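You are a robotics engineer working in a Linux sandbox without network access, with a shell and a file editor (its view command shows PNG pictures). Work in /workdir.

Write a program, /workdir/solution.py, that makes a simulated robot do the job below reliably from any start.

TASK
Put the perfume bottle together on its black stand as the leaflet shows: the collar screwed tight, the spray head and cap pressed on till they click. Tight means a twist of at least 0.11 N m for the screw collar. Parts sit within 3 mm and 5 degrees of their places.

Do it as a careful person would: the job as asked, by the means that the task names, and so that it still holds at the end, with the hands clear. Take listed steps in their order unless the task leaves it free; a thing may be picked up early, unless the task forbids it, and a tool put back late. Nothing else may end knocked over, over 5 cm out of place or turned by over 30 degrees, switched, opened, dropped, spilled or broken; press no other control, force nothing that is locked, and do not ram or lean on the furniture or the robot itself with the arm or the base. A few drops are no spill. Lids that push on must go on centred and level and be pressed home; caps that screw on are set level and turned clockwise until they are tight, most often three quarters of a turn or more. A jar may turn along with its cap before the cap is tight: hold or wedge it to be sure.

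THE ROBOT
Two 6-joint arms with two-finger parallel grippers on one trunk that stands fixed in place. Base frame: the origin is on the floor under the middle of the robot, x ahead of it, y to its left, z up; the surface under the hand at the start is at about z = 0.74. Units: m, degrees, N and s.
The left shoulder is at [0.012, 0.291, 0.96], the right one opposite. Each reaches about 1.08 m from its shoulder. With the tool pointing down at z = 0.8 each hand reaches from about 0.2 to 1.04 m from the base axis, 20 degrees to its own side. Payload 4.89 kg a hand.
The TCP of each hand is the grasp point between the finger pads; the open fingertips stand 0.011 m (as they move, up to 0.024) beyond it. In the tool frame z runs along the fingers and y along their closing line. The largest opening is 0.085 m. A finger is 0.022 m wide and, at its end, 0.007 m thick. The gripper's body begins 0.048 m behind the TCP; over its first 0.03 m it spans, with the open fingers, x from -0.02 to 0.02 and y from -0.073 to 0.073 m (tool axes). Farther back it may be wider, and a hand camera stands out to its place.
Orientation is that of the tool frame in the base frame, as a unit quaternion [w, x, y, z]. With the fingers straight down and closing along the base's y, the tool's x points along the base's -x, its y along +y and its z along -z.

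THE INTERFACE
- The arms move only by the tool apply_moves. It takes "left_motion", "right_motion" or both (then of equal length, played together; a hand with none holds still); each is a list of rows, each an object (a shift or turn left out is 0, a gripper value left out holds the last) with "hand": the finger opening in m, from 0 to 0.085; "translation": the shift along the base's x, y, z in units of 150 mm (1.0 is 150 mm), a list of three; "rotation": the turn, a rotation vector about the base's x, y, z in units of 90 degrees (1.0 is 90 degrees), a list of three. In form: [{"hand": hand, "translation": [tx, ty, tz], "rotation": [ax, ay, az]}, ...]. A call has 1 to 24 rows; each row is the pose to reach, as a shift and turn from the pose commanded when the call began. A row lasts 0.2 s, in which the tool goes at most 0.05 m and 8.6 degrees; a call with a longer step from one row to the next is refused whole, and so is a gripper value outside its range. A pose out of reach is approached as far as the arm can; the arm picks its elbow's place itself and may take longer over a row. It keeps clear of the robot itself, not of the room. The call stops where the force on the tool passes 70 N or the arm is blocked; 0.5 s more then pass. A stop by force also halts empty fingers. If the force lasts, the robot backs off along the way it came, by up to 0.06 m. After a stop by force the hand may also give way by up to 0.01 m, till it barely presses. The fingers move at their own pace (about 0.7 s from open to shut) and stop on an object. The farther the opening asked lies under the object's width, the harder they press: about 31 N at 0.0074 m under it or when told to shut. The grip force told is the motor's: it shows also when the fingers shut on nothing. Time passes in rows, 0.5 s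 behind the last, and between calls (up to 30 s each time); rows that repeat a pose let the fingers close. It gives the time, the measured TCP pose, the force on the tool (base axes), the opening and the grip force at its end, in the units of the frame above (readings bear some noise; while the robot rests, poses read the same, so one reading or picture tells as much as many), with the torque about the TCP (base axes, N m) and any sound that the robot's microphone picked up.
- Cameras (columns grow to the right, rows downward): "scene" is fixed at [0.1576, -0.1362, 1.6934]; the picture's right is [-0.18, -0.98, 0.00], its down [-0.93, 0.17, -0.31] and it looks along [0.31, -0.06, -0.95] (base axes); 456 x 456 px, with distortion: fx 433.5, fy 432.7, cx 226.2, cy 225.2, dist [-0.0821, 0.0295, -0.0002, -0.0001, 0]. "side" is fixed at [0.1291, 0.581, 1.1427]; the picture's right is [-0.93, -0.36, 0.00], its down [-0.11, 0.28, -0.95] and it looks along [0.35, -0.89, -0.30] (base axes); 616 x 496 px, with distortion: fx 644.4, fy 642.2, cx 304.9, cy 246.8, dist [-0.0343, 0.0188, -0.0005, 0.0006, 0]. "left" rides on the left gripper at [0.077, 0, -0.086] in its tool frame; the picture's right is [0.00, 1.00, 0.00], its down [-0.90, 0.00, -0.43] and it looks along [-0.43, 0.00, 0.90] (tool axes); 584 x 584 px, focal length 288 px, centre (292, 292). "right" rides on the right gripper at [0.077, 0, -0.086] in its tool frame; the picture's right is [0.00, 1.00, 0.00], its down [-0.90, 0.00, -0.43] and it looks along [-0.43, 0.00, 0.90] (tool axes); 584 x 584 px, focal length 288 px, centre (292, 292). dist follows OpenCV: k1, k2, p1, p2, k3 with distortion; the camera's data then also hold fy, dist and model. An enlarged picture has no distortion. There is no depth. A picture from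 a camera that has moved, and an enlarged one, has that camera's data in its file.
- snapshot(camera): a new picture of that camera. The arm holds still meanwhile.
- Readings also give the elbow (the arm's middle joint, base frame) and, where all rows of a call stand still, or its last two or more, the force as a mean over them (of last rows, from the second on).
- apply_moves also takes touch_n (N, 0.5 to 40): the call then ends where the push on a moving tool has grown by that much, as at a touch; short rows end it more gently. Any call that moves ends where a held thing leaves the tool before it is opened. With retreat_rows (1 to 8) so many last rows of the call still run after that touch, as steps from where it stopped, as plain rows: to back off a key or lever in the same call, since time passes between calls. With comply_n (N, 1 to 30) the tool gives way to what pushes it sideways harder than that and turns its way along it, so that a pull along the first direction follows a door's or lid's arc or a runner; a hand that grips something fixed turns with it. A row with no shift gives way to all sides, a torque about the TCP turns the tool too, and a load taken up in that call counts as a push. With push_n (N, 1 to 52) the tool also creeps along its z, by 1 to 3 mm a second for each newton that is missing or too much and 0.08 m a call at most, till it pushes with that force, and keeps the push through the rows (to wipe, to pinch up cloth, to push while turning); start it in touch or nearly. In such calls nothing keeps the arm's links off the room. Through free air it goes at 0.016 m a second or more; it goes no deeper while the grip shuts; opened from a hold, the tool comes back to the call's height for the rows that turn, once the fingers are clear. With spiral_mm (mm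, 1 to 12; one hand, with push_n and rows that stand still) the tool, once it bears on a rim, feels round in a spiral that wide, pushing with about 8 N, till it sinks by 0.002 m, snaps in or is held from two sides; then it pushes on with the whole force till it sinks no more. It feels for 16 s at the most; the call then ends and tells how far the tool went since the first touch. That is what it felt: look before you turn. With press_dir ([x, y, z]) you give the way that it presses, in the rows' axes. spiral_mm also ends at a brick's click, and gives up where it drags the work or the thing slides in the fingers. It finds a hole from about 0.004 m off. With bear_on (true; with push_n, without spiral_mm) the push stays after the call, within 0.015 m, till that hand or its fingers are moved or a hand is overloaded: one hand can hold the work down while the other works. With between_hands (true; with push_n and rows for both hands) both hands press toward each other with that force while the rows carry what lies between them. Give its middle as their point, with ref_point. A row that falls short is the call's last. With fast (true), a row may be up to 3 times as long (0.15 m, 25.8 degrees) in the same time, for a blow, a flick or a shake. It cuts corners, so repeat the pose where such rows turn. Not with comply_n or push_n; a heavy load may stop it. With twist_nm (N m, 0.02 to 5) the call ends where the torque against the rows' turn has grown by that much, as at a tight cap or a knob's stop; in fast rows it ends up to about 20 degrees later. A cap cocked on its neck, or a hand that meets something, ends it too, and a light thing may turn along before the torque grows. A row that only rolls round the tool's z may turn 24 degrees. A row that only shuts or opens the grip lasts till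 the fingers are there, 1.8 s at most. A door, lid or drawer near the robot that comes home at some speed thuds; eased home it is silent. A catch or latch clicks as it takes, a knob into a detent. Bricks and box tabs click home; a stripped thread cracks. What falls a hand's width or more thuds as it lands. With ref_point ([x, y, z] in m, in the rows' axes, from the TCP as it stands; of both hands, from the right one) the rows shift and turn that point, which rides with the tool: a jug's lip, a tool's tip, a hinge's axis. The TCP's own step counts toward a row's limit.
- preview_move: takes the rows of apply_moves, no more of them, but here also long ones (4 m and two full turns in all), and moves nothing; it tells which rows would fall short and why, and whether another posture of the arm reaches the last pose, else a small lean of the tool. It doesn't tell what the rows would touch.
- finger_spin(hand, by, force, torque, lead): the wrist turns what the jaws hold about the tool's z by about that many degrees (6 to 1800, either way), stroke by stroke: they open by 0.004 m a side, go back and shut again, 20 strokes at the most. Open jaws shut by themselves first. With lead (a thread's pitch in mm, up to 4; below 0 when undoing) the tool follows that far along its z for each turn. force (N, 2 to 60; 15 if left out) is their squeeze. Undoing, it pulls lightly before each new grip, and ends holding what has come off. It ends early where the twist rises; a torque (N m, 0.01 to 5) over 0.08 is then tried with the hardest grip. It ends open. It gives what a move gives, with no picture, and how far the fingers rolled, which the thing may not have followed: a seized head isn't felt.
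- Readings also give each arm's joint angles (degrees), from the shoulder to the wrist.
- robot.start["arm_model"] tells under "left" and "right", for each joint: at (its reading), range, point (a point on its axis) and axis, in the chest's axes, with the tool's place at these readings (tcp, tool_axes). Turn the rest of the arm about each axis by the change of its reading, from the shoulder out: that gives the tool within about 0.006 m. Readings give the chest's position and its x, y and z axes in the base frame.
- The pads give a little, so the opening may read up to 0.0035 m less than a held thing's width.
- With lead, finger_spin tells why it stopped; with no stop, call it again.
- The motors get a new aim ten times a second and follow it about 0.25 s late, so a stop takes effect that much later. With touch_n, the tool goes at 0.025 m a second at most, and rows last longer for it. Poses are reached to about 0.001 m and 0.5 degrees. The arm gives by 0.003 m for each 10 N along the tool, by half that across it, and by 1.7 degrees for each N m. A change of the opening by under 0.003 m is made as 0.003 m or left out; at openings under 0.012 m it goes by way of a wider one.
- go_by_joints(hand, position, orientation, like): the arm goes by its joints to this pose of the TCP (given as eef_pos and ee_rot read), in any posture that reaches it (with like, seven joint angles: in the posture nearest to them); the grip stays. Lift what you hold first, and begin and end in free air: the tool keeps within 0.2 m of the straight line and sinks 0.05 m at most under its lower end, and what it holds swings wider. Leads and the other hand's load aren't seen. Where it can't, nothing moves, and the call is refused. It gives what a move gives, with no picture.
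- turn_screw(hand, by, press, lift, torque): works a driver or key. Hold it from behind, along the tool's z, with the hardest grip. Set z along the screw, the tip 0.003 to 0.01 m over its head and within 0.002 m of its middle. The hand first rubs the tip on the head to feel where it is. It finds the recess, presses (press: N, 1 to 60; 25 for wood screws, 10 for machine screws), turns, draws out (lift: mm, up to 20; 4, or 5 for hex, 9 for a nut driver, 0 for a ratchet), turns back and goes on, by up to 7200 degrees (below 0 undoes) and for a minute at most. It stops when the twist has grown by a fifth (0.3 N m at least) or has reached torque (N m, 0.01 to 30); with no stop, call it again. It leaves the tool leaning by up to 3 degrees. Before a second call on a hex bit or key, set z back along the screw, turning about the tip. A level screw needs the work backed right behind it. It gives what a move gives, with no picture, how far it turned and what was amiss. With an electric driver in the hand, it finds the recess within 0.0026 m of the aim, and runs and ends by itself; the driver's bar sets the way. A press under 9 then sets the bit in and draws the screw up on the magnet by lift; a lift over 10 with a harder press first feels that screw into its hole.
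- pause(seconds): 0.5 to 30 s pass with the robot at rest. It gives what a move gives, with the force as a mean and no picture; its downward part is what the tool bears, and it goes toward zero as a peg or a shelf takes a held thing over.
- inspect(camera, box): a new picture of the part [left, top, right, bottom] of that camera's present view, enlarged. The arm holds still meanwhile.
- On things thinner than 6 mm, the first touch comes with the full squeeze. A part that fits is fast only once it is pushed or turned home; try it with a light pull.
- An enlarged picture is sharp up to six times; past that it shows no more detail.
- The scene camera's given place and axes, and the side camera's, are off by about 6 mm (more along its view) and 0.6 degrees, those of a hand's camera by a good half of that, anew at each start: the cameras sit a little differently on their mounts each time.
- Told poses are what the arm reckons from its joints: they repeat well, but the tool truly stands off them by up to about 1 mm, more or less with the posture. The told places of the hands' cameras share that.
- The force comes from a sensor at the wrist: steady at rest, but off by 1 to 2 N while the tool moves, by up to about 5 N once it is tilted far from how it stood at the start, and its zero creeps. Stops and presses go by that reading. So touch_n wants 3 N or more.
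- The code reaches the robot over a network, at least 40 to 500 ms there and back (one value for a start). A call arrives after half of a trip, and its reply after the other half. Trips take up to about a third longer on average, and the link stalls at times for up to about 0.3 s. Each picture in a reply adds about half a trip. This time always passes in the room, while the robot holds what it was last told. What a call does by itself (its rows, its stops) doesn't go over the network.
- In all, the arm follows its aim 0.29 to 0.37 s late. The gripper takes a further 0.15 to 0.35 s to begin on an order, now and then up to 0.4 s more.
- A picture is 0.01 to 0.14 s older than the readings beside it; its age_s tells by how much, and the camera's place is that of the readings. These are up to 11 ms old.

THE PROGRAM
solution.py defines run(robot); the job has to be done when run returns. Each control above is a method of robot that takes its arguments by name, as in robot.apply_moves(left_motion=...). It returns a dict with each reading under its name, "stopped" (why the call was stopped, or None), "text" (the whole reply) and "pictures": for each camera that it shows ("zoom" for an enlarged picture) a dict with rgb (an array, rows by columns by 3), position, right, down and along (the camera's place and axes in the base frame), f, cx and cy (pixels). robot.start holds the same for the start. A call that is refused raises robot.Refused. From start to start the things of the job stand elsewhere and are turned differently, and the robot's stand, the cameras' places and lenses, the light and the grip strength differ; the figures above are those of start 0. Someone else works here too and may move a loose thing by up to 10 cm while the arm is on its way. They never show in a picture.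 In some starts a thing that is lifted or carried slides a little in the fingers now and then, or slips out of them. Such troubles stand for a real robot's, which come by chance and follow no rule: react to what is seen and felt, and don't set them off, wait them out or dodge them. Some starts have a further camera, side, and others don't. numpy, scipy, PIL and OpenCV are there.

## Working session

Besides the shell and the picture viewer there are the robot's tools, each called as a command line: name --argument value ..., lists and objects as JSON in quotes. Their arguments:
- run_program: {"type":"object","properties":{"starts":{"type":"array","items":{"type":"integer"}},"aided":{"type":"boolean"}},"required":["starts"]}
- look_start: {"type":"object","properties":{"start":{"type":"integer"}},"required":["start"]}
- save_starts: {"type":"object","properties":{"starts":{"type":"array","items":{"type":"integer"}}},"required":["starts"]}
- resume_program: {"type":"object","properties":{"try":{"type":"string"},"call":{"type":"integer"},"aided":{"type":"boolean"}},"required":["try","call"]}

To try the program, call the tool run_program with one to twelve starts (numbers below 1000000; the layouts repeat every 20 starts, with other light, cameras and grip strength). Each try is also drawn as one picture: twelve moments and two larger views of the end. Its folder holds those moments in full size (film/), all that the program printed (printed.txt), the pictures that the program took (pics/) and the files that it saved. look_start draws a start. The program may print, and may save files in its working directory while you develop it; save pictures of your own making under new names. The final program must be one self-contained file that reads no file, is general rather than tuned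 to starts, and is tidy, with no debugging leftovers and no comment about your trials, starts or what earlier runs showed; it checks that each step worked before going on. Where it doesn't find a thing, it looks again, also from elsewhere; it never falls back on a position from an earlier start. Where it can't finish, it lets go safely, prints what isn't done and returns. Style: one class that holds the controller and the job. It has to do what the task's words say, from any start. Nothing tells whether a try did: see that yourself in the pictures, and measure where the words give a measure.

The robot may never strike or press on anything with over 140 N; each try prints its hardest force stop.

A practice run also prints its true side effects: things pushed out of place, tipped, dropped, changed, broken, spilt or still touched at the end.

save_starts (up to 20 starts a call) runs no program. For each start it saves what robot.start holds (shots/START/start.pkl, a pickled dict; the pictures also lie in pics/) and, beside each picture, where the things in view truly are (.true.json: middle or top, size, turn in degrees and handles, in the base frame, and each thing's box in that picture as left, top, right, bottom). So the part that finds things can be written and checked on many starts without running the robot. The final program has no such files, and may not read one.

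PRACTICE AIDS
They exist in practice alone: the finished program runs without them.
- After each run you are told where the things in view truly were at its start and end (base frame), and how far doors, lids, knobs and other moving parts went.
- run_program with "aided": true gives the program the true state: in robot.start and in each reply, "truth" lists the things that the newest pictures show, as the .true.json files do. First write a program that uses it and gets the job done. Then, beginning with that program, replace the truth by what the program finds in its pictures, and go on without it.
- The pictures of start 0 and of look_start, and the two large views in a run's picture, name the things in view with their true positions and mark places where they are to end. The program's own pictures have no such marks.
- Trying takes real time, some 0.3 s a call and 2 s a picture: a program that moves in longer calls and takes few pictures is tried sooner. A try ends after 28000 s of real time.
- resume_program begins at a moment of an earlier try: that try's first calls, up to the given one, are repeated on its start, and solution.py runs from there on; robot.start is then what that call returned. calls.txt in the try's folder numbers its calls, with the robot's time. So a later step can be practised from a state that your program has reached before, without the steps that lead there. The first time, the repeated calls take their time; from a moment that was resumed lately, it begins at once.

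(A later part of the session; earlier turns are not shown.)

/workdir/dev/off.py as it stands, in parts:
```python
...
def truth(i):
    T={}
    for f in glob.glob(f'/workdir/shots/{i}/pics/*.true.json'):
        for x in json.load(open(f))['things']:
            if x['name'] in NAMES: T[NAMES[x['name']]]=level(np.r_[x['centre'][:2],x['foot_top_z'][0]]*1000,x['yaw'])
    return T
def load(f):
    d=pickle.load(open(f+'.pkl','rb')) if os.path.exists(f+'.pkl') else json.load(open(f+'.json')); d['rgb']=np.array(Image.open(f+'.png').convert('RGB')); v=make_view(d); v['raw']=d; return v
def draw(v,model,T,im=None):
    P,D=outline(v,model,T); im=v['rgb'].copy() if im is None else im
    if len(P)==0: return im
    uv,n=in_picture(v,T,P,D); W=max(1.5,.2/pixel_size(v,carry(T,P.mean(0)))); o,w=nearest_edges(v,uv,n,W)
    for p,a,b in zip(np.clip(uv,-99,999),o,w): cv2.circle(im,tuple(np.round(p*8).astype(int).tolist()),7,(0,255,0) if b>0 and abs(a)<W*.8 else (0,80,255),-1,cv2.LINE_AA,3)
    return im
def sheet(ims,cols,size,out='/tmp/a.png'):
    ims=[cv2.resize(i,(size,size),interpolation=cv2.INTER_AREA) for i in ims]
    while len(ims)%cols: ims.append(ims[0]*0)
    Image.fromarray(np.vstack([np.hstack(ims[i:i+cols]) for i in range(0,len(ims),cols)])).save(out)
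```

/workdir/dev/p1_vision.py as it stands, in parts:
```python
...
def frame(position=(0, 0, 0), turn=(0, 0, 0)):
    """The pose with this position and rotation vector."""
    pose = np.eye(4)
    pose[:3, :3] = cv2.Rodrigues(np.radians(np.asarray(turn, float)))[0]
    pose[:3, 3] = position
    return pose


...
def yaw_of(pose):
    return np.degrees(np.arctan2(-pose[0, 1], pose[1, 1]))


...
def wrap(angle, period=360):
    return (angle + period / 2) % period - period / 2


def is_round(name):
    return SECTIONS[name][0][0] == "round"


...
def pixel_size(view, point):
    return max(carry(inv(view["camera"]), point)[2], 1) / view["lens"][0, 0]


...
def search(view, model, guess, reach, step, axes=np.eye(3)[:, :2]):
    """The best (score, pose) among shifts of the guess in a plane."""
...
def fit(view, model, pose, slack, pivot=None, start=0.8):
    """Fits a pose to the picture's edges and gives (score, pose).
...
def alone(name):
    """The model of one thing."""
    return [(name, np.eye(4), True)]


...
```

```bash
cd /workdir; cat dev/off.py; cat dev/base0.py; cat dev/e4.py; cat dev/mont.py; cat dev/t1.py
```

```text
import sys,os,pickle,json,glob,time
sys.path.insert(0,'/workdir/dev')
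from p1_vision import *
from PIL import Image
NAMES={'perfume stand':'stand','glass flask':'flask','lacquer sleeve':'sleeve','square shoulder plate':'plate','neck seal':'seal','pump with its dip tube':'pump','neck band':'band','screw collar':'collar','spray head':'head','round perfume cap':'cap','bottle tray':'tray_l','trim tray':'tray_r','perfume leaflet':'leaflet'}
def truth(i):
    T={}
    for f in glob.glob(f'/workdir/shots/{i}/pics/*.true.json'):
        for x in json.load(open(f))['things']:
            if x['name'] in NAMES: T[NAMES[x['name']]]=level(np.r_[x['centre'][:2],x['foot_top_z'][0]]*1000,x['yaw'])
    return T
def load(f):
    d=pickle.load(open(f+'.pkl','rb')) if os.path.exists(f+'.pkl') else json.load(open(f+'.json')); d['rgb']=np.array(Image.open(f+'.png').convert('RGB')); v=make_view(d); v['raw']=d; return v
def draw(v,model,T,im=None):
    P,D=outline(v,model,T); im=v['rgb'].copy() if im is None else im
    if len(P)==0: return im
    uv,n=in_picture(v,T,P,D); W=max(1.5,.2/pixel_size(v,carry(T,P.mean(0)))); o,w=nearest_edges(v,uv,n,W)
    for p,a,b in zip(np.clip(uv,-99,999),o,w): cv2.circle(im,tuple(np.round(p*8).astype(int).tolist()),7,(0,255,0) if b>0 and abs(a)<W*.8 else (0,80,255),-1,cv2.LINE_AA,3)
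    return im
def sheet(ims,cols,size,out='/tmp/a.png'):
    ims=[cv2.resize(i,(size,size),interpolation=cv2.INTER_AREA) for i in ims]
    while len(ims)%cols: ims.append(ims[0]*0)
    Image.fromarray(np.vstack([np.hstack(ims[i:i+cols]) for i in range(0,len(ims),cols)])).save(out)
import numpy as np, pickle, time
from scipy.spatial.transform import Rotation as Rot
from PIL import Image
DOWN = Rot.from_quat([0,1,0,0])
def down(yaw, pitch=0, roll=0):
    return Rot.from_euler('z', yaw, degrees=True)*Rot.from_euler('y', pitch, degrees=True)*Rot.from_euler('x', roll, degrees=True)*DOWN
class B:
    def __init__(s, robot):
        s.r=robot; s.s=robot.start; s.n=0; s.T={}
        s.upd(robot.start)
    def upd(s, r):
        if 'left_eef_pos' in r: s.s=r
        for t in r.get('truth') or []: s.T[t['name']]=t
        return r
    def pos(s,h): return np.array(s.s[h+'_eef_pos'])
    def rot(s,h):
        q=s.s[h+'_ee_rot']; return Rot.from_quat([q[1],q[2],q[3],q[0]])
    def show(s,h,tag=''):
        r=s.s
        print(tag, 't',r['t'], r[h+'_eef_pos'], np.round((s.rot(h)*DOWN.inv()).as_rotvec(degrees=True),2), 'F',r[h+'_force'],'M',r[h+'_moment'],'o',r[h+'_opening'],r[h+'_gripper_force'], r['stopped'], [l for l in r['text'].split('\n') if not l.startswith(('left_','right_','chest','t:'))])
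    def move(s,h,p=None,R=None,o=None,step=0.04,hold=0,**kw):
        p0,R0=s.pos(h),s.rot(h)
        d=np.zeros(3) if p is None else np.array(p)-p0
        w=np.zeros(3) if R is None else (R*R0.inv()).as_rotvec(degrees=True)
        n=max(1,int(np.ceil(max(np.linalg.norm(d)/step,np.linalg.norm(w)/8))))
        done=0
        while done<n:
            m=min(24-hold,n-done)
            rows=[dict(translation=list(d*(i+1)/n/0.15),rotation=list(w*(i+1)/n/90)) for i in range(m)]
            if o is not None:
                for x in rows: x['hand']=o
            rows+=[rows[-1]]*hold
            r=s.upd(s.r.apply_moves(**{h+'_motion':rows},**kw))
            done+=m
            if r['stopped']: break
        return r
    def rel(s,h,d,**kw): return s.move(h,s.pos(h)+d,**kw)
    def grip(s,h,o): return s.upd(s.r.apply_moves(**{h+'_motion':[dict(hand=o)]}))
    def save(s,name,p,h=None):
        d=dict(p)
        d['state']={k:v for k,v in s.s.items() if k not in('pictures','text')}
        d['cam']=h
        Image.fromarray(d.pop('rgb')).save(name+'.png')
        pickle.dump(d,open(name+'.pkl','wb'))
    def snap(s,h,name):
        r=s.upd(s.r.snapshot(camera=h)); s.save(name,r['pictures'][h],h); return r['pictures'][h]
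    def campose(s,h):
        if h in('left','right'):
            R=s.rot(h); p=s.pos(h)+R.apply([0.077,0,-0.086])
            return p,R.apply([[0,1,0],[-0.902,0,-0.4317],[-0.4317,0,0.902]]),288,292,292
        c=s.r.start['pictures'][h]
        return c['position'],np.array([c['right'],c['down'],c['along']]),c['f'],c['cx'],c['cy']
    def zoom(s,h,P,rad,name):
        p,A,f,cx,cy=s.campose(h); v=A@(np.array(P)-p); u=f*v[:2]/v[2]+[cx,cy]; w=f*rad/v[2]
        box=[int(u[0]-w),int(u[1]-w),int(u[0]+w),int(u[1]+w)]
        r=s.upd(s.r.inspect(camera=h,box=box)); s.save(name,r['pictures']['zoom'],h); return r['pictures']['zoom']
def ext(o): return np.interp(o*1000,[0,13,25,36.5,50,66,85],[24,24.5,23.8,23,21,17.5,10.9])/1000
def run(robot):
    b=B(robot); h='left'
    def rows(L,**kw): return b.upd(robot.apply_moves(left_motion=L,**kw))
    for n,w,top in (('lacquer sleeve',0.043,0.804),('glass flask',0.034,0.816)):
      for depth,mode in [(19,'one'),(19,'two'),(19,'ramp'),(33,'one'),(33,'two'),(33,'ramp'),(42,'one'),(42,'two'),(42,'ramp')]:
        for off in (0,0.001):
            if n=='glass flask' and (mode=='ramp' or off==0): continue
            b.upd(robot.snapshot(camera='scene')); t=b.T[n]; P=np.array(t['centre']); R=down(t['yaw']+90)
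            if np.linalg.norm(b.pos(h)[:2]-P[:2])>0.005:
                b.move(h,[*b.pos(h)[:2],0.92]); b.move(h,[P[0],P[1],0.92],R,o=w+0.016)
            b.move(h,[P[0],P[1]+off,top-depth/1000+ext(w)],R,hold=1)
            if mode=='two': b.grip(h,w+0.003)
            if mode=='ramp': rows([dict(hand=w+d,translation=[0,0,1e-4*i]) for i,d in enumerate((0.011,0.008,0.005,0.002,-0.001))])
            b.grip(h,0)
            s=b.s
            b.upd(robot.snapshot(camera='left')); u=b.T[n]
            print(n,depth,mode,off,s['left_opening'],s['left_gripper_force'],s['left_force'],t['centre'],u['centre'],u['yaw'],u['tilt'])
            b.grip(h,w+0.016)
import sys
from PIL import Image, ImageDraw
out,cols,size=sys.argv[1],int(sys.argv[2]),int(sys.argv[3]); fs=sys.argv[4:]
rows=(len(fs)+cols-1)//cols
W=Image.new('RGB',(cols*size,rows*size))
for i,f in enumerate(fs):
    m=Image.open(f).convert('RGB'); k=size/max(m.size); m=m.resize((int(m.size[0]*k),int(m.size[1]*k)),Image.LANCZOS)
    ImageDraw.Draw(m).text((3,3),'/'.join(f.split('/')[-2:]),fill=(0,255,0))
    W.paste(m,((i%cols)*size,(i//cols)*size))
W.save(out)
from off import *
ims=[]
for i in range(20):
    s=pickle.load(open(f'../shots/{i}/start.pkl','rb')); T=truth(i); v=make_view(s['pictures']['scene'])
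    H=plane_map(v,[1000,550,750],np.array([[0,-1],[-1,0],[0,0]])*2.5)
    top=cv2.warpPerspective(v['rgb'],H,(440,320),flags=cv2.INTER_LINEAR|cv2.WARP_INVERSE_MAP)
    L=np.log(np.float32(top)+2)
    def at(p): return L[int((1000-p[0])/2.5),int((550-p[1])/2.5)]
    def f(c): return np.round([c[1],c[0]-c[2],c[0]+c[2]-2*c[1]],2)
    S=T['stand'][:3,3]
    print(i,'tray',f(at(carry(T['tray_l'],[10,-10,0]))),f(at(carry(T['tray_r'],[10,-5,0]))),'wood',f(at(S+[-70,0,0])),'stand',f(at(carry(T['stand'],[27,27,0]))),'leaf',f(at(carry(T['leaflet'],[0,-60,0]))))
    ims.append(top)
Image.fromarray(np.vstack([np.hstack(ims[i:i+4]) for i in range(0,12,4)])).save('/tmp/a.png')
```

```bash
cd /workdir/dev; python t1.py; ls ../runs/006_start0 | head -50; ls ../runs/005_start0 | head -80
```

```text
0 tray [ 5.08 -0.03 -0.04] [ 5.18  0.01 -0.04] wood [ 5.06  0.48 -0.12] stand [ 5.19  0.5  -0.11] leaf [ 5.32  0.2  -0.02]
1 tray [ 4.98 -0.04 -0.06] [ 5.05  0.   -0.04] wood [ 5.02  0.49 -0.15] stand [ 4.64  0.45 -0.08] leaf [ 5.19  0.19 -0.02]
2 tray [ 4.95 -0.09 -0.01] [ 5.09 -0.06 -0.01] wood [ 5.17  0.35 -0.02] stand [ 4.94  0.3  -0.01] leaf [5.14 0.16 0.01]
3 tray [ 4.75 -0.2  -0.08] [ 5.08 -0.16 -0.08] wood [ 5.12  0.28 -0.12] stand [ 4.63  0.29 -0.07] leaf [ 5.2   0.04 -0.06]
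4 tray [ 4.87 -0.08 -0.05] [ 4.93 -0.04 -0.05] wood [ 4.91  0.47 -0.11] stand [ 4.98  0.44 -0.11] leaf [ 5.12  0.17 -0.02]
5 tray [ 4.91 -0.06 -0.05] [ 5.06 -0.03 -0.05] wood [ 5.03  0.48 -0.12] stand [4.6  0.17 0.  ] leaf [ 5.09  0.19 -0.03]
6 tray [ 5.03 -0.08 -0.04] [ 5.18 -0.06 -0.04] wood [ 5.2   0.41 -0.09] stand [4.22 0.33 0.02] leaf [ 5.27  0.18 -0.02]
7 tray [ 4.93 -0.13 -0.04] [ 4.96 -0.11 -0.03] wood [ 5.04  0.37 -0.09] stand [4.17 0.18 0.02] leaf [ 5.18  0.12 -0.01]
8 tray [ 4.93  0.01 -0.04] [ 5.02  0.03 -0.03] wood [ 5.09  0.49 -0.07] stand [ 5.09  0.37 -0.05] leaf [ 5.21  0.24 -0.02]
9 tray [ 4.77  0.04 -0.03] [ 4.8   0.04 -0.03] wood [ 4.91  0.54 -0.1 ] stand [3.5  0.76 0.03] leaf [ 5.01  0.31 -0.01]
10 tray [ 4.93 -0.01 -0.05] [ 5.02  0.01 -0.05] wood [ 5.12  0.44 -0.09] stand [3.87 0.29 0.02] leaf [ 5.21  0.24 -0.04]
11 tray [ 4.86 -0.14 -0.06] [ 4.96 -0.15 -0.08] wood [ 5.06  0.35 -0.14] stand [ 4.57  0.04 -0.  ] leaf [ 5.18  0.12 -0.04]
12 tray [ 5.05 -0.08 -0.08] [ 5.06 -0.07 -0.07] wood [ 5.2   0.38 -0.13] stand [ 4.94  0.4  -0.14] leaf [ 5.37  0.17 -0.07]
13 tray [ 4.81 -0.06 -0.01] [ 4.88 -0.02 -0.01] wood [ 4.91  0.43 -0.07] stand [4.6  0.17 0.04] leaf [4.95 0.13 0.01]
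14 tray [ 4.84 -0.11 -0.05] [ 4.93 -0.1  -0.06] wood [ 4.99  0.39 -0.1 ] stand [4.32 0.04 0.01] leaf [ 5.11  0.14 -0.04]
15 tray [ 4.98 -0.09 -0.05] [ 5.14 -0.07 -0.05] wood [ 5.19  0.38 -0.09] stand [ 5.02  0.37 -0.07] leaf [ 5.19  0.18 -0.03]
16 tray [ 4.97 -0.1  -0.03] [ 5.01 -0.05 -0.03] wood [ 4.95  0.41 -0.09] stand [ 4.64  0.36 -0.06] leaf [ 5.17  0.15 -0.02]
17 tray [ 4.68 -0.1   0.01] [ 4.87 -0.08 -0.01] wood [ 4.91  0.36 -0.06] stand [ 4.89  0.31 -0.03] leaf [5.01 0.13 0.01]
18 tray [ 4.7  -0.05 -0.07] [ 4.78 -0.03 -0.05] wood [ 4.97  0.41 -0.08] stand [4.09 0.13 0.13] leaf [ 5.04  0.17 -0.02]
19 tray [ 4.79  0.02 -0.02] [ 4.94  0.01 -0.03] wood [ 4.91  0.58 -0.11] stand [3.66 0.21 0.16] leaf [ 5.2   0.25 -0.  ]
calls.txt
film
film.png
fingers_0.pkl
fingers_0.png
fingers_13.pkl
fingers_13.png
fingers_25.pkl
fingers_25.png
fingers_36.pkl
fingers_36.png
fingers_50.pkl
fingers_50.png
fingers_66.pkl
fingers_66.png
fingers_85.pkl
fingers_85.png
left_flask_0.pkl
left_flask_0.png
left_flask_1.pkl
left_flask_1.png
left_flask_2.pkl
left_flask_2.png
left_flask_3.pkl
left_flask_3.png
left_flask_4.pkl
left_flask_4.png
left_seal_0.pkl
left_seal_0.png
left_seal_1.pkl
left_seal_1.png
left_seal_2.pkl
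left_seal_2.png
left_seal_3.pkl
left_seal_3.png
left_seal_4.pkl
left_seal_4.png
left_sleeve_0.pkl
left_sleeve_0.png
left_sleeve_1.pkl
left_sleeve_1.png
left_sleeve_2.pkl
left_sleeve_2.png
left_sleeve_3.pkl
left_sleeve_3.png
left_sleeve_4.pkl
left_sleeve_4.png
left_stand_0.pkl
left_stand_0.png
left_stand_1.pkl
band_grip.pkl
band_grip.png
band_hand.pkl
band_hand.png
band_pre.pkl
band_pre.png
band_side.pkl
band_side.png
band_under.pkl
band_under.png
calls.txt
cap_grip.pkl
cap_grip.png
cap_hand.pkl
cap_hand.png
cap_pre.pkl
cap_pre.png
cap_side.pkl
cap_side.png
cap_under.pkl
cap_under.png
collar_grip.pkl
collar_grip.png
collar_hand.pkl
collar_hand.png
collar_pre.pkl
collar_pre.png
collar_side.pkl
collar_side.png
collar_under.pkl
collar_under.png
film.png
flask_grip.pkl
flask_grip.png
flask_hand.pkl
flask_hand.png
flask_pre.pkl
flask_pre.png
flask_side.pkl
flask_side.png
flask_under.pkl
flask_under.png
head_grip.pkl
head_grip.png
head_hand.pkl
head_hand.png
head_pre.pkl
head_pre.png
head_side.pkl
head_side.png
head_under.pkl
head_under.png
plate_grip.pkl
plate_grip.png
plate_hand.pkl
plate_hand.png
plate_pre.pkl
plate_pre.png
plate_side.pkl
plate_side.png
plate_under.pkl
plate_under.png
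printed.txt
seal_grip.pkl
seal_grip.png
seal_hand.pkl
seal_hand.png
seal_pre.pkl
seal_pre.png
seal_side.pkl
seal_side.png
seal_under.pkl
seal_under.png
sleeve_grip.pkl
sleeve_grip.png
sleeve_hand.pkl
sleeve_hand.png
sleeve_pre.pkl
sleeve_pre.png
sleeve_side.pkl
```

View /tmp/a.png

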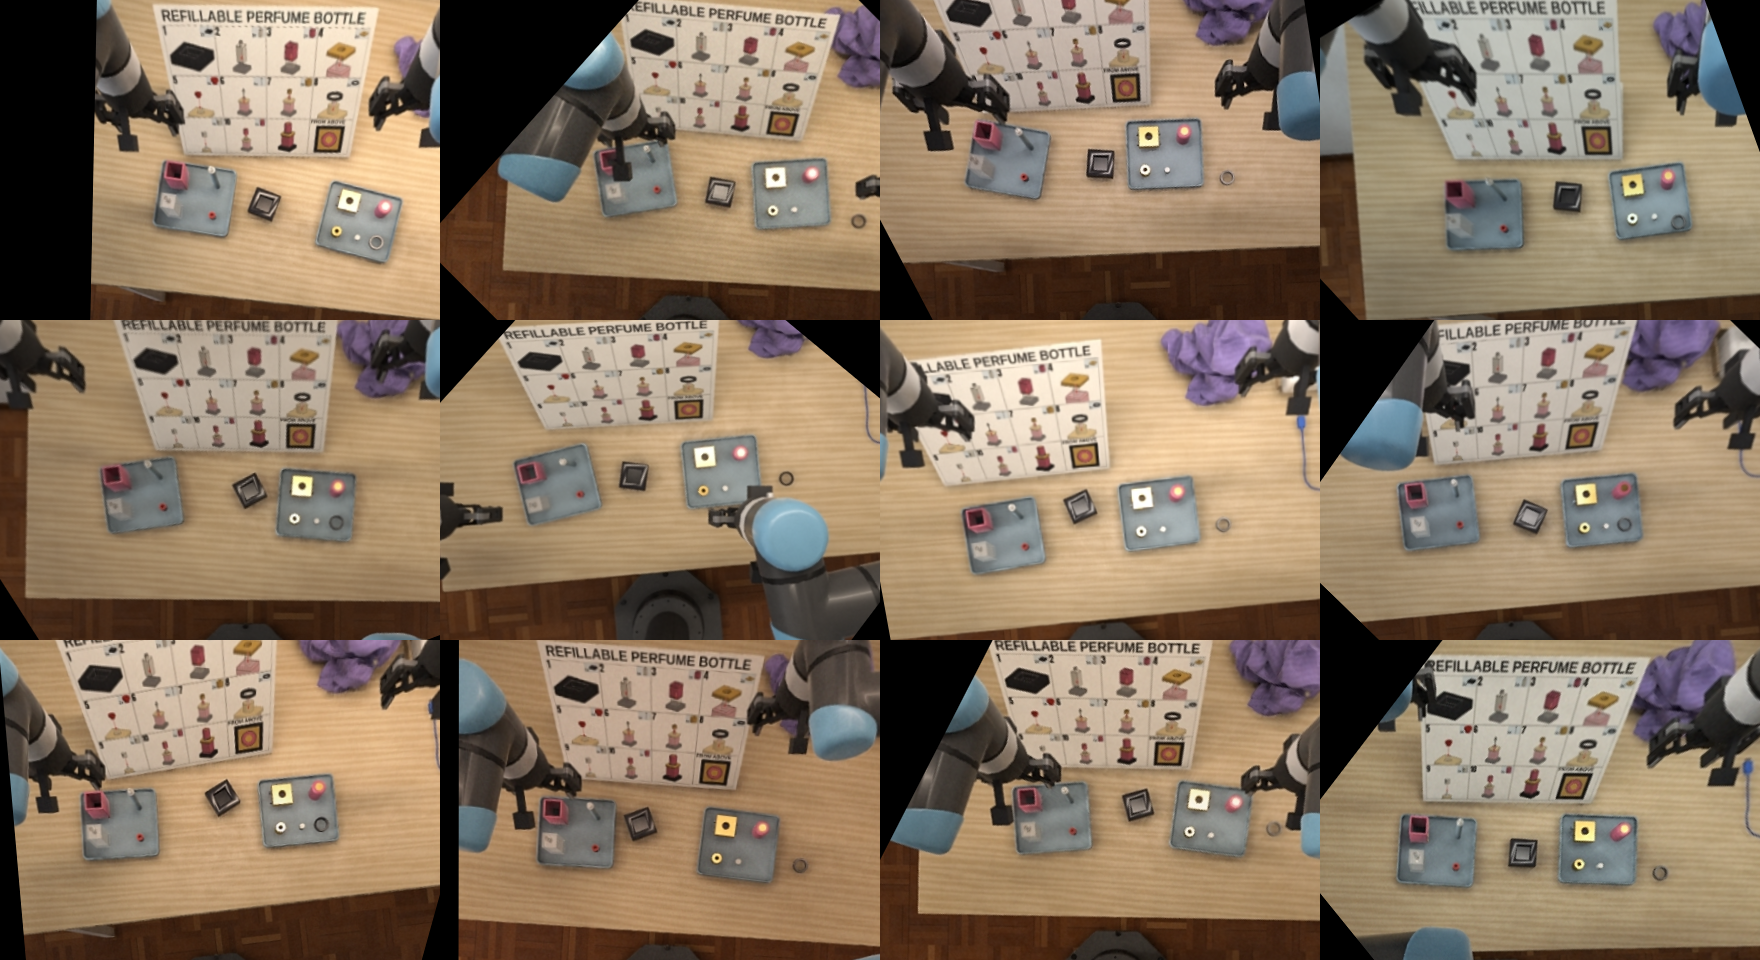

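```bash
cd /workdir/dev; python mont.py /tmp/b.png 2 800 ../start0/pics/000_scene.png ../start0/pics/000_side.png ../start0/pics/000_left.png ../start0/pics/000_right.png
```

```text
(no output)
```

View /tmp/b.png

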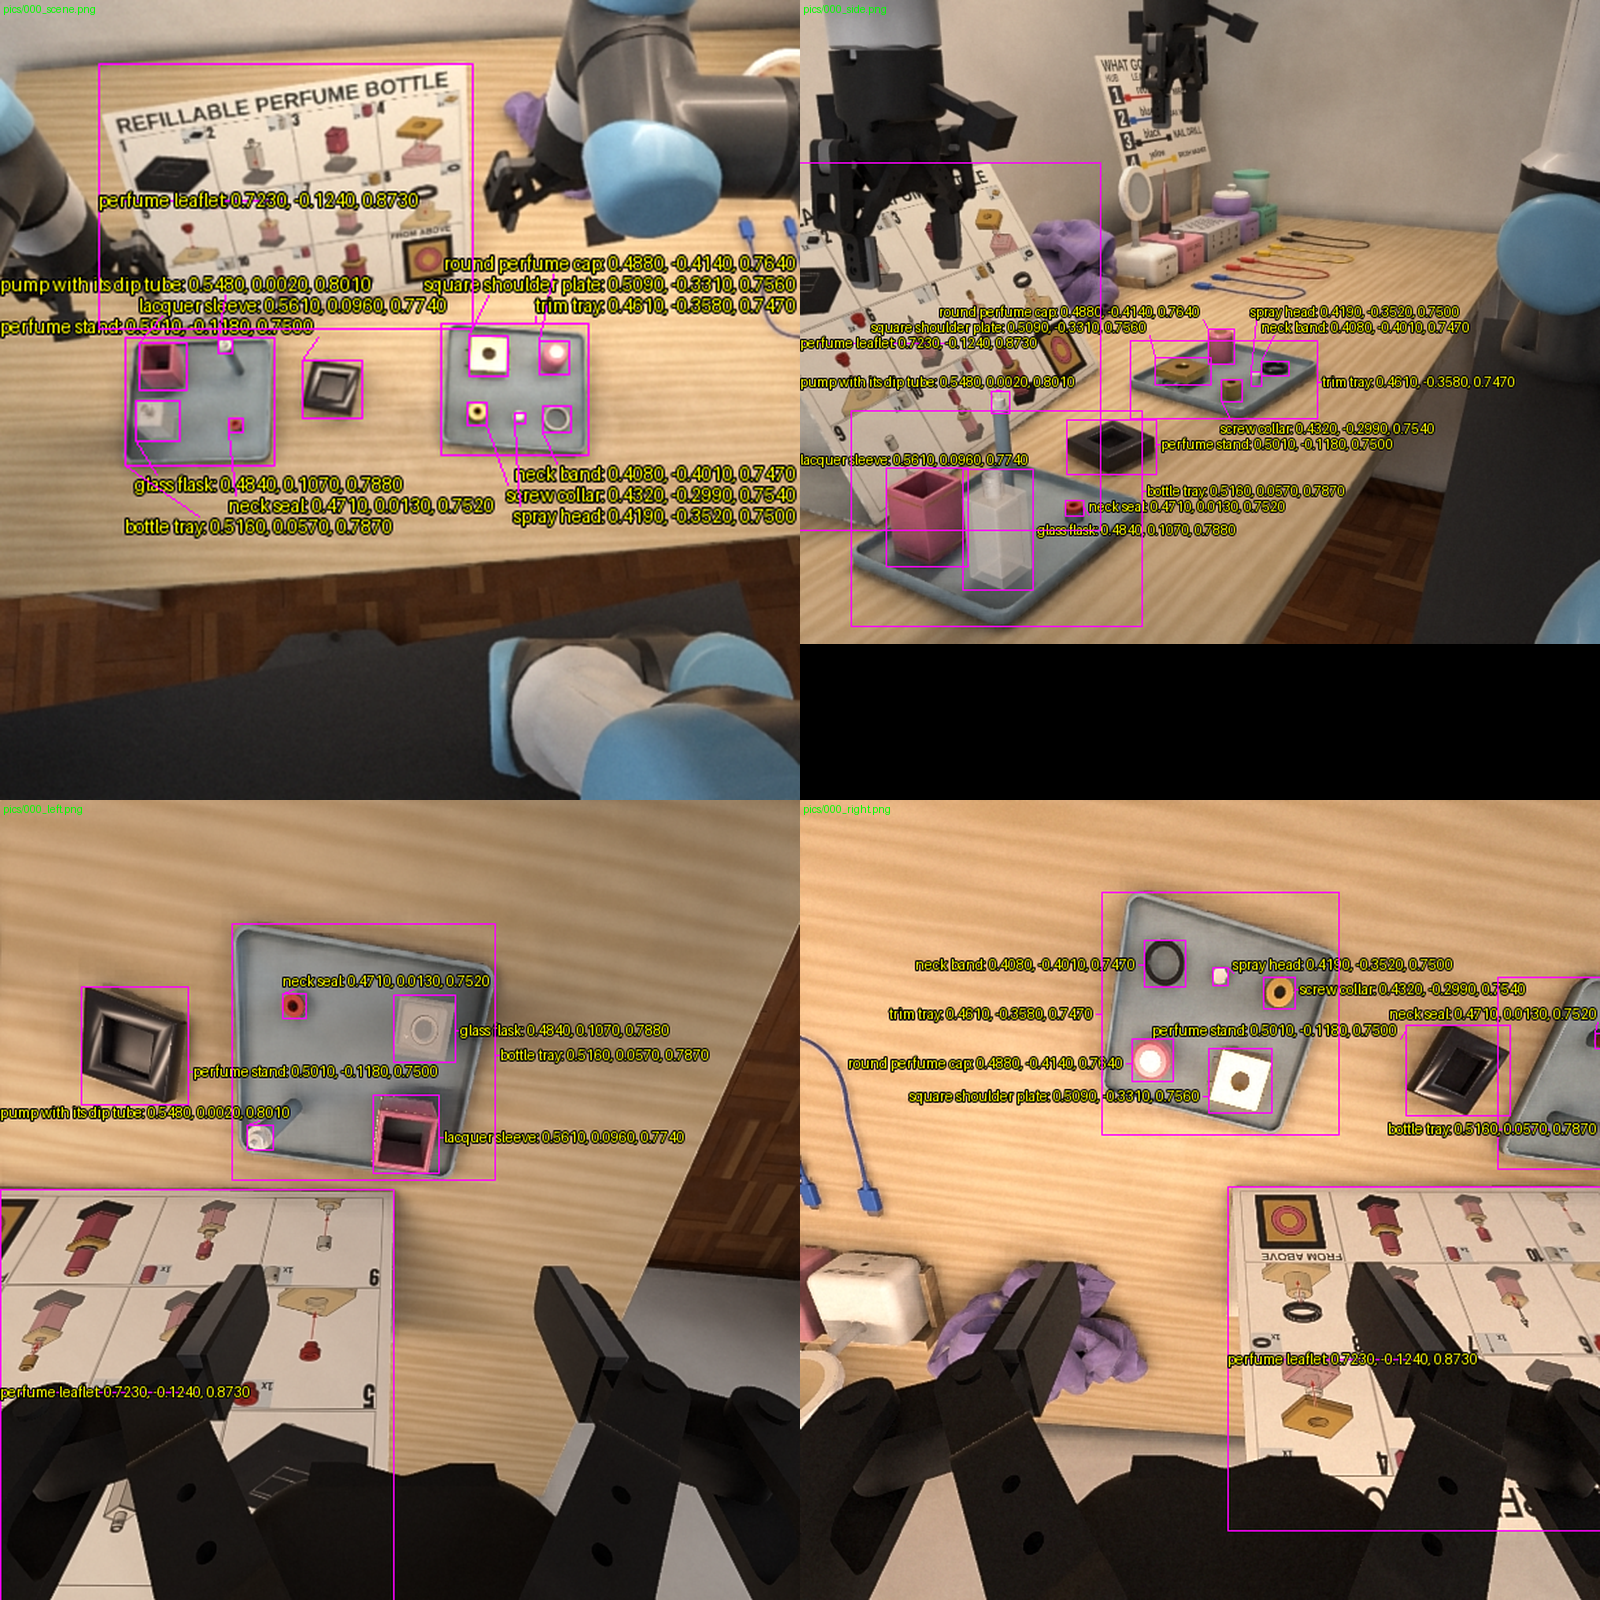

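```bash
cd /workdir/dev; cat > t2.py <<'E'
from off import *
# test fit on runs/006
T=truth(0)
cal={'left':[-0.26,-0.89,-3.96,-0.01,0.08,-0.42],'right':[-4.27,0.17,-2.56,-0.26,-0.34,0.14]}
ims=[]
rng=np.random.default_rng(0)
for f in sorted(glob.glob('../runs/006_start0/[lr]*_*.png')):
    h,n,i=os.path.basename(f)[:-4].split('_'); n={'tube':'pump'}.get(n,n)
    v=load(f[:-4]); v['camera']=v['told']@frame(cal[h][:3],cal[h][3:])
    g=frame(np.r_[rng.uniform(-8,8,2),0])@T[n]
    t=time.time(); s,P=search(v,alone(n),g,14,0.5); t1=time.time()
    s2,Q=fit(v,alone(n),P,[2,2,.01,.01,.01,.01 if is_round(n) else 3]); t2=time.time()
    print(h,n,i,round(s,2),round(s2,2),np.round(P[:3,3]-T[n][:3,3],2),np.round(Q[:3,3]-T[n][:3,3],2),round(wrap(yaw_of(Q)-yaw_of(T[n])),2),round(t1-t,2),round(t2-t1,2),round(pixel_size(v,Q[:3,3]),2))
    if i in '03': ims.append(draw(v,alone(n),Q))
sheet(ims,6,330)
E
python t2.py
```

```text
left flask 0 0.57 0.71 [ 0.19 -0.18  0.  ] [ 0.11 -0.41  0.  ] 0.14 0.02 0.01 0.2
left flask 1 0.56 0.68 [ 0.16 -0.24  0.  ] [ 0.17 -0.35  0.  ] 0.07 0.01 0.01 0.2
left flask 2 0.57 0.71 [ 0.51 -0.4   0.  ] [ 0.41 -0.32  0.  ] 0.05 0.01 0.01 0.21
left flask 3 0.58 0.6 [ 0.21 -0.33  0.  ] [ 0.31 -0.51  0.  ] 0.13 0.01 0.01 0.2
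left flask 4 0.49 0.64 [ 0.7  -0.54  0.  ] [ 0.4  -0.28  0.  ] -0.07 0.01 0.01 0.19
left seal 0 0.7 0.83 [ 0.05 -0.46  0.  ] [-0.07 -0.62  0.  ] -0.0 0.01 0.01 0.06
left seal 1 0.67 0.81 [-0.28 -0.46  0.  ] [-0.06 -0.41 -0.  ] 0.0 0.0 0.01 0.06
left seal 2 0.72 0.84 [ 0.17 -0.69  0.  ] [ 0.19 -0.55  0.  ] -0.0 0.0 0.01 0.06
left seal 3 0.68 0.83 [-0.19 -0.84  0.  ] [-0.05 -0.59 -0.  ] 0.0 0.0 0.01 0.06
left seal 4 0.71 0.79 [-0.2  -0.24  0.  ] [-0.02 -0.35 -0.  ] 0.0 0.0 0.01 0.06
left sleeve 0 0.63 0.75 [ 0.45 -0.51  0.  ] [ 0.64 -0.53 -0.  ] -0.03 0.01 0.01 0.18
left sleeve 1 0.68 0.71 [ 0.73 -0.14  0.  ] [ 0.55 -0.39 -0.  ] 0.02 0.01 0.01 0.18
left sleeve 2 0.69 0.82 [ 0.85 -0.86  0.  ] [ 0.86 -0.65 -0.  ] 0.0 0.01 0.01 0.19
left sleeve 3 0.64 0.76 [ 0.46 -0.81  0.  ] [ 0.4 -0.6 -0. ] 0.04 0.01 0.01 0.18
left sleeve 4 0.58 0.62 [ 0.47 -0.09  0.  ] [ 0.49 -0.25 -0.  ] 0.01 0.01 0.01 0.18
left stand 0 0.59 0.75 [ 0.02 -0.28  0.  ] [-0.01 -0.22  0.  ] -0.22 0.01 0.01 0.21
left stand 1 0.61 0.78 [-0.34  0.04  0.  ] [-0.2  -0.01  0.  ] -0.21 0.01 0.01 0.21
left stand 2 0.53 0.73 [0.41 0.46 0.  ] [ 0.19  0.29 -0.  ] -0.19 0.01 0.01 0.21
left stand 3 0.64 0.82 [-0.23  0.23  0.  ] [-0.06  0.26  0.  ] -0.22 0.01 0.01 0.21
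left stand 4 0.51 0.59 [-0.56  0.22  0.  ] [-0.14  0.03  0.  ] -0.33 0.01 0.01 0.2
left pump 0 0.29 0.55 [ 0.64 -0.35  0.  ] [ 0.41 -0.41 -0.  ] 0.0 0.01 0.01 0.11
left pump 1 0.37 0.52 [ 0.01 -0.59  0.  ] [ 0.07 -0.52 -0.  ] 0.0 0.01 0.01 0.11
left pump 2 0.38 0.62 [ 0.27 -0.26  0.  ] [ 0.53 -0.35 -0.  ] 0.0 0.01 0.01 0.12
left pump 3 0.35 0.52 [ 0.13 -0.53  0.  ] [ 0.18 -0.52 -0.  ] 0.0 0.01 0.01 0.11
left pump 4 0.33 0.5 [ 0.34 -0.18  0.  ] [ 0.22 -0.11 -0.  ] 0.0 0.01 0.01 0.1
right band 0 0.58 0.81 [ 0.59 -0.17  0.  ] [ 0.62 -0.24  0.  ] -0.0 0.01 0.01 0.11
right band 1 0.59 0.75 [ 0.52 -0.06  0.  ] [ 0.36 -0.17  0.  ] -0.0 0.01 0.01 0.11
right band 2 0.57 0.82 [ 1.38 -0.1   0.  ] [ 1.05 -0.09 -0.  ] 0.0 0.01 0.01 0.11
right band 3 0.6 0.82 [ 0.71 -0.76  0.  ] [ 0.62 -0.57  0.  ] -0.0 0.01 0.01 0.11
right band 4 0.55 0.73 [ 0.69 -0.67  0.  ] [ 0.6  -0.76  0.  ] -0.0 0.01 0.01 0.11
right cap 0 0.15 0.15 [-1.03 -6.32  0.  ] [-1.03 -6.3  -0.  ] 0.0 0.01 0.01 0.11
right cap 1 0.19 0.19 [-0.05  2.29  0.  ] [-0.07  2.19  0.  ] -0.0 0.01 0.01 0.11
right cap 2 0.15 0.13 [-3.22 16.75  0.  ] [-3.13 16.83 -0.  ] 0.0 0.01 0.01 0.11
right cap 3 0.12 0.13 [ 8.19 -4.43  0.  ] [ 8.04 -4.35  0.  ] 0.0 0.01 0.01 0.11
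right cap 4 0.13 0.2 [ 8.34 -3.81  0.  ] [ 8.38 -4.    0.  ] -0.0 0.01 0.01 0.11
right collar 0 0.6 0.8 [ 0.57 -0.17  0.  ] [ 0.41 -0.01  0.  ] -0.0 0.01 0.01 0.08
right collar 1 0.65 0.8 [ 0.55 -0.23  0.  ] [ 0.31 -0.06  0.  ] -0.0 0.0 0.01 0.08
right collar 2 0.61 0.82 [ 0.5 -0.2  0. ] [ 0.59 -0.21 -0.  ] 0.0 0.0 0.01 0.08
right collar 3 0.58 0.8 [-0.08 -0.08  0.  ] [-0.02 -0.16  0.  ] -0.0 0.0 0.01 0.08
right collar 4 0.63 0.63 [ 1.18 -0.14  0.  ] [ 1.12 -0.11  0.  ] -0.0 0.0 0.01 0.08
right head 0 0.6 0.77 [ 0.12 -0.04  0.  ] [-0.17 -0.1   0.  ] -0.0 0.0 0.01 0.06
right head 1 0.62 0.76 [-0.03 -0.43  0.  ] [-0.18 -0.41 -0.  ] 0.0 0.0 0.01 0.06
right head 2 0.63 0.83 [ 0.63 -0.25  0.  ] [ 0.28 -0.2  -0.  ] 0.0 0.0 0.01 0.07
right head 3 0.64 0.79 [-0.12 -0.59  0.  ] [-0.32 -0.31 -0.  ] -0.0 0.0 0.01 0.06
right head 4 0.6 0.77 [ 0.34 -0.34  0.  ] [ 0.41 -0.49  0.  ] -0.0 0.0 0.01 0.06
right plate 0 0.55 0.71 [-0.16 -0.01  0.  ] [0.02 0.13 0.  ] -0.36 0.01 0.01 0.15
right plate 1 0.55 0.68 [ 0.24 -0.18  0.  ] [-0.02 -0.05 -0.  ] -0.38 0.01 0.01 0.15
right plate 2 0.51 0.8 [0.2  0.32 0.  ] [ 0.1   0.17 -0.  ] -0.45 0.01 0.01 0.15
right plate 3 0.47 0.69 [-0.62  0.06  0.  ] [-0.19  0.25 -0.  ] -0.27 0.01 0.02 0.15
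right plate 4 0.63 0.72 [-0.26  0.16  0.  ] [0.05 0.33 0.  ] -0.29 0.01 0.02 0.15
right stand 0 0.54 0.77 [ 0.68 -0.28  0.  ] [ 0.39 -0.13  0.  ] -0.53 0.01 0.01 0.21
right stand 1 0.59 0.77 [ 0.33 -0.22  0.  ] [ 0.35 -0.2  -0.  ] -0.57 0.01 0.01 0.21
right stand 2 0.49 0.63 [ 0.76 -0.38  0.  ] [ 0.77 -0.11 -0.  ] -0.61 0.01 0.01 0.21
right stand 3 0.61 0.83 [ 0.58 -0.1   0.  ] [ 0.33 -0.08  0.  ] -0.5 0.01 0.01 0.21
right stand 4 0.52 0.6 [0.15 0.21 0.  ] [ 0.44 -0.19  0.  ] -0.47 0.01 0.01 0.2
```

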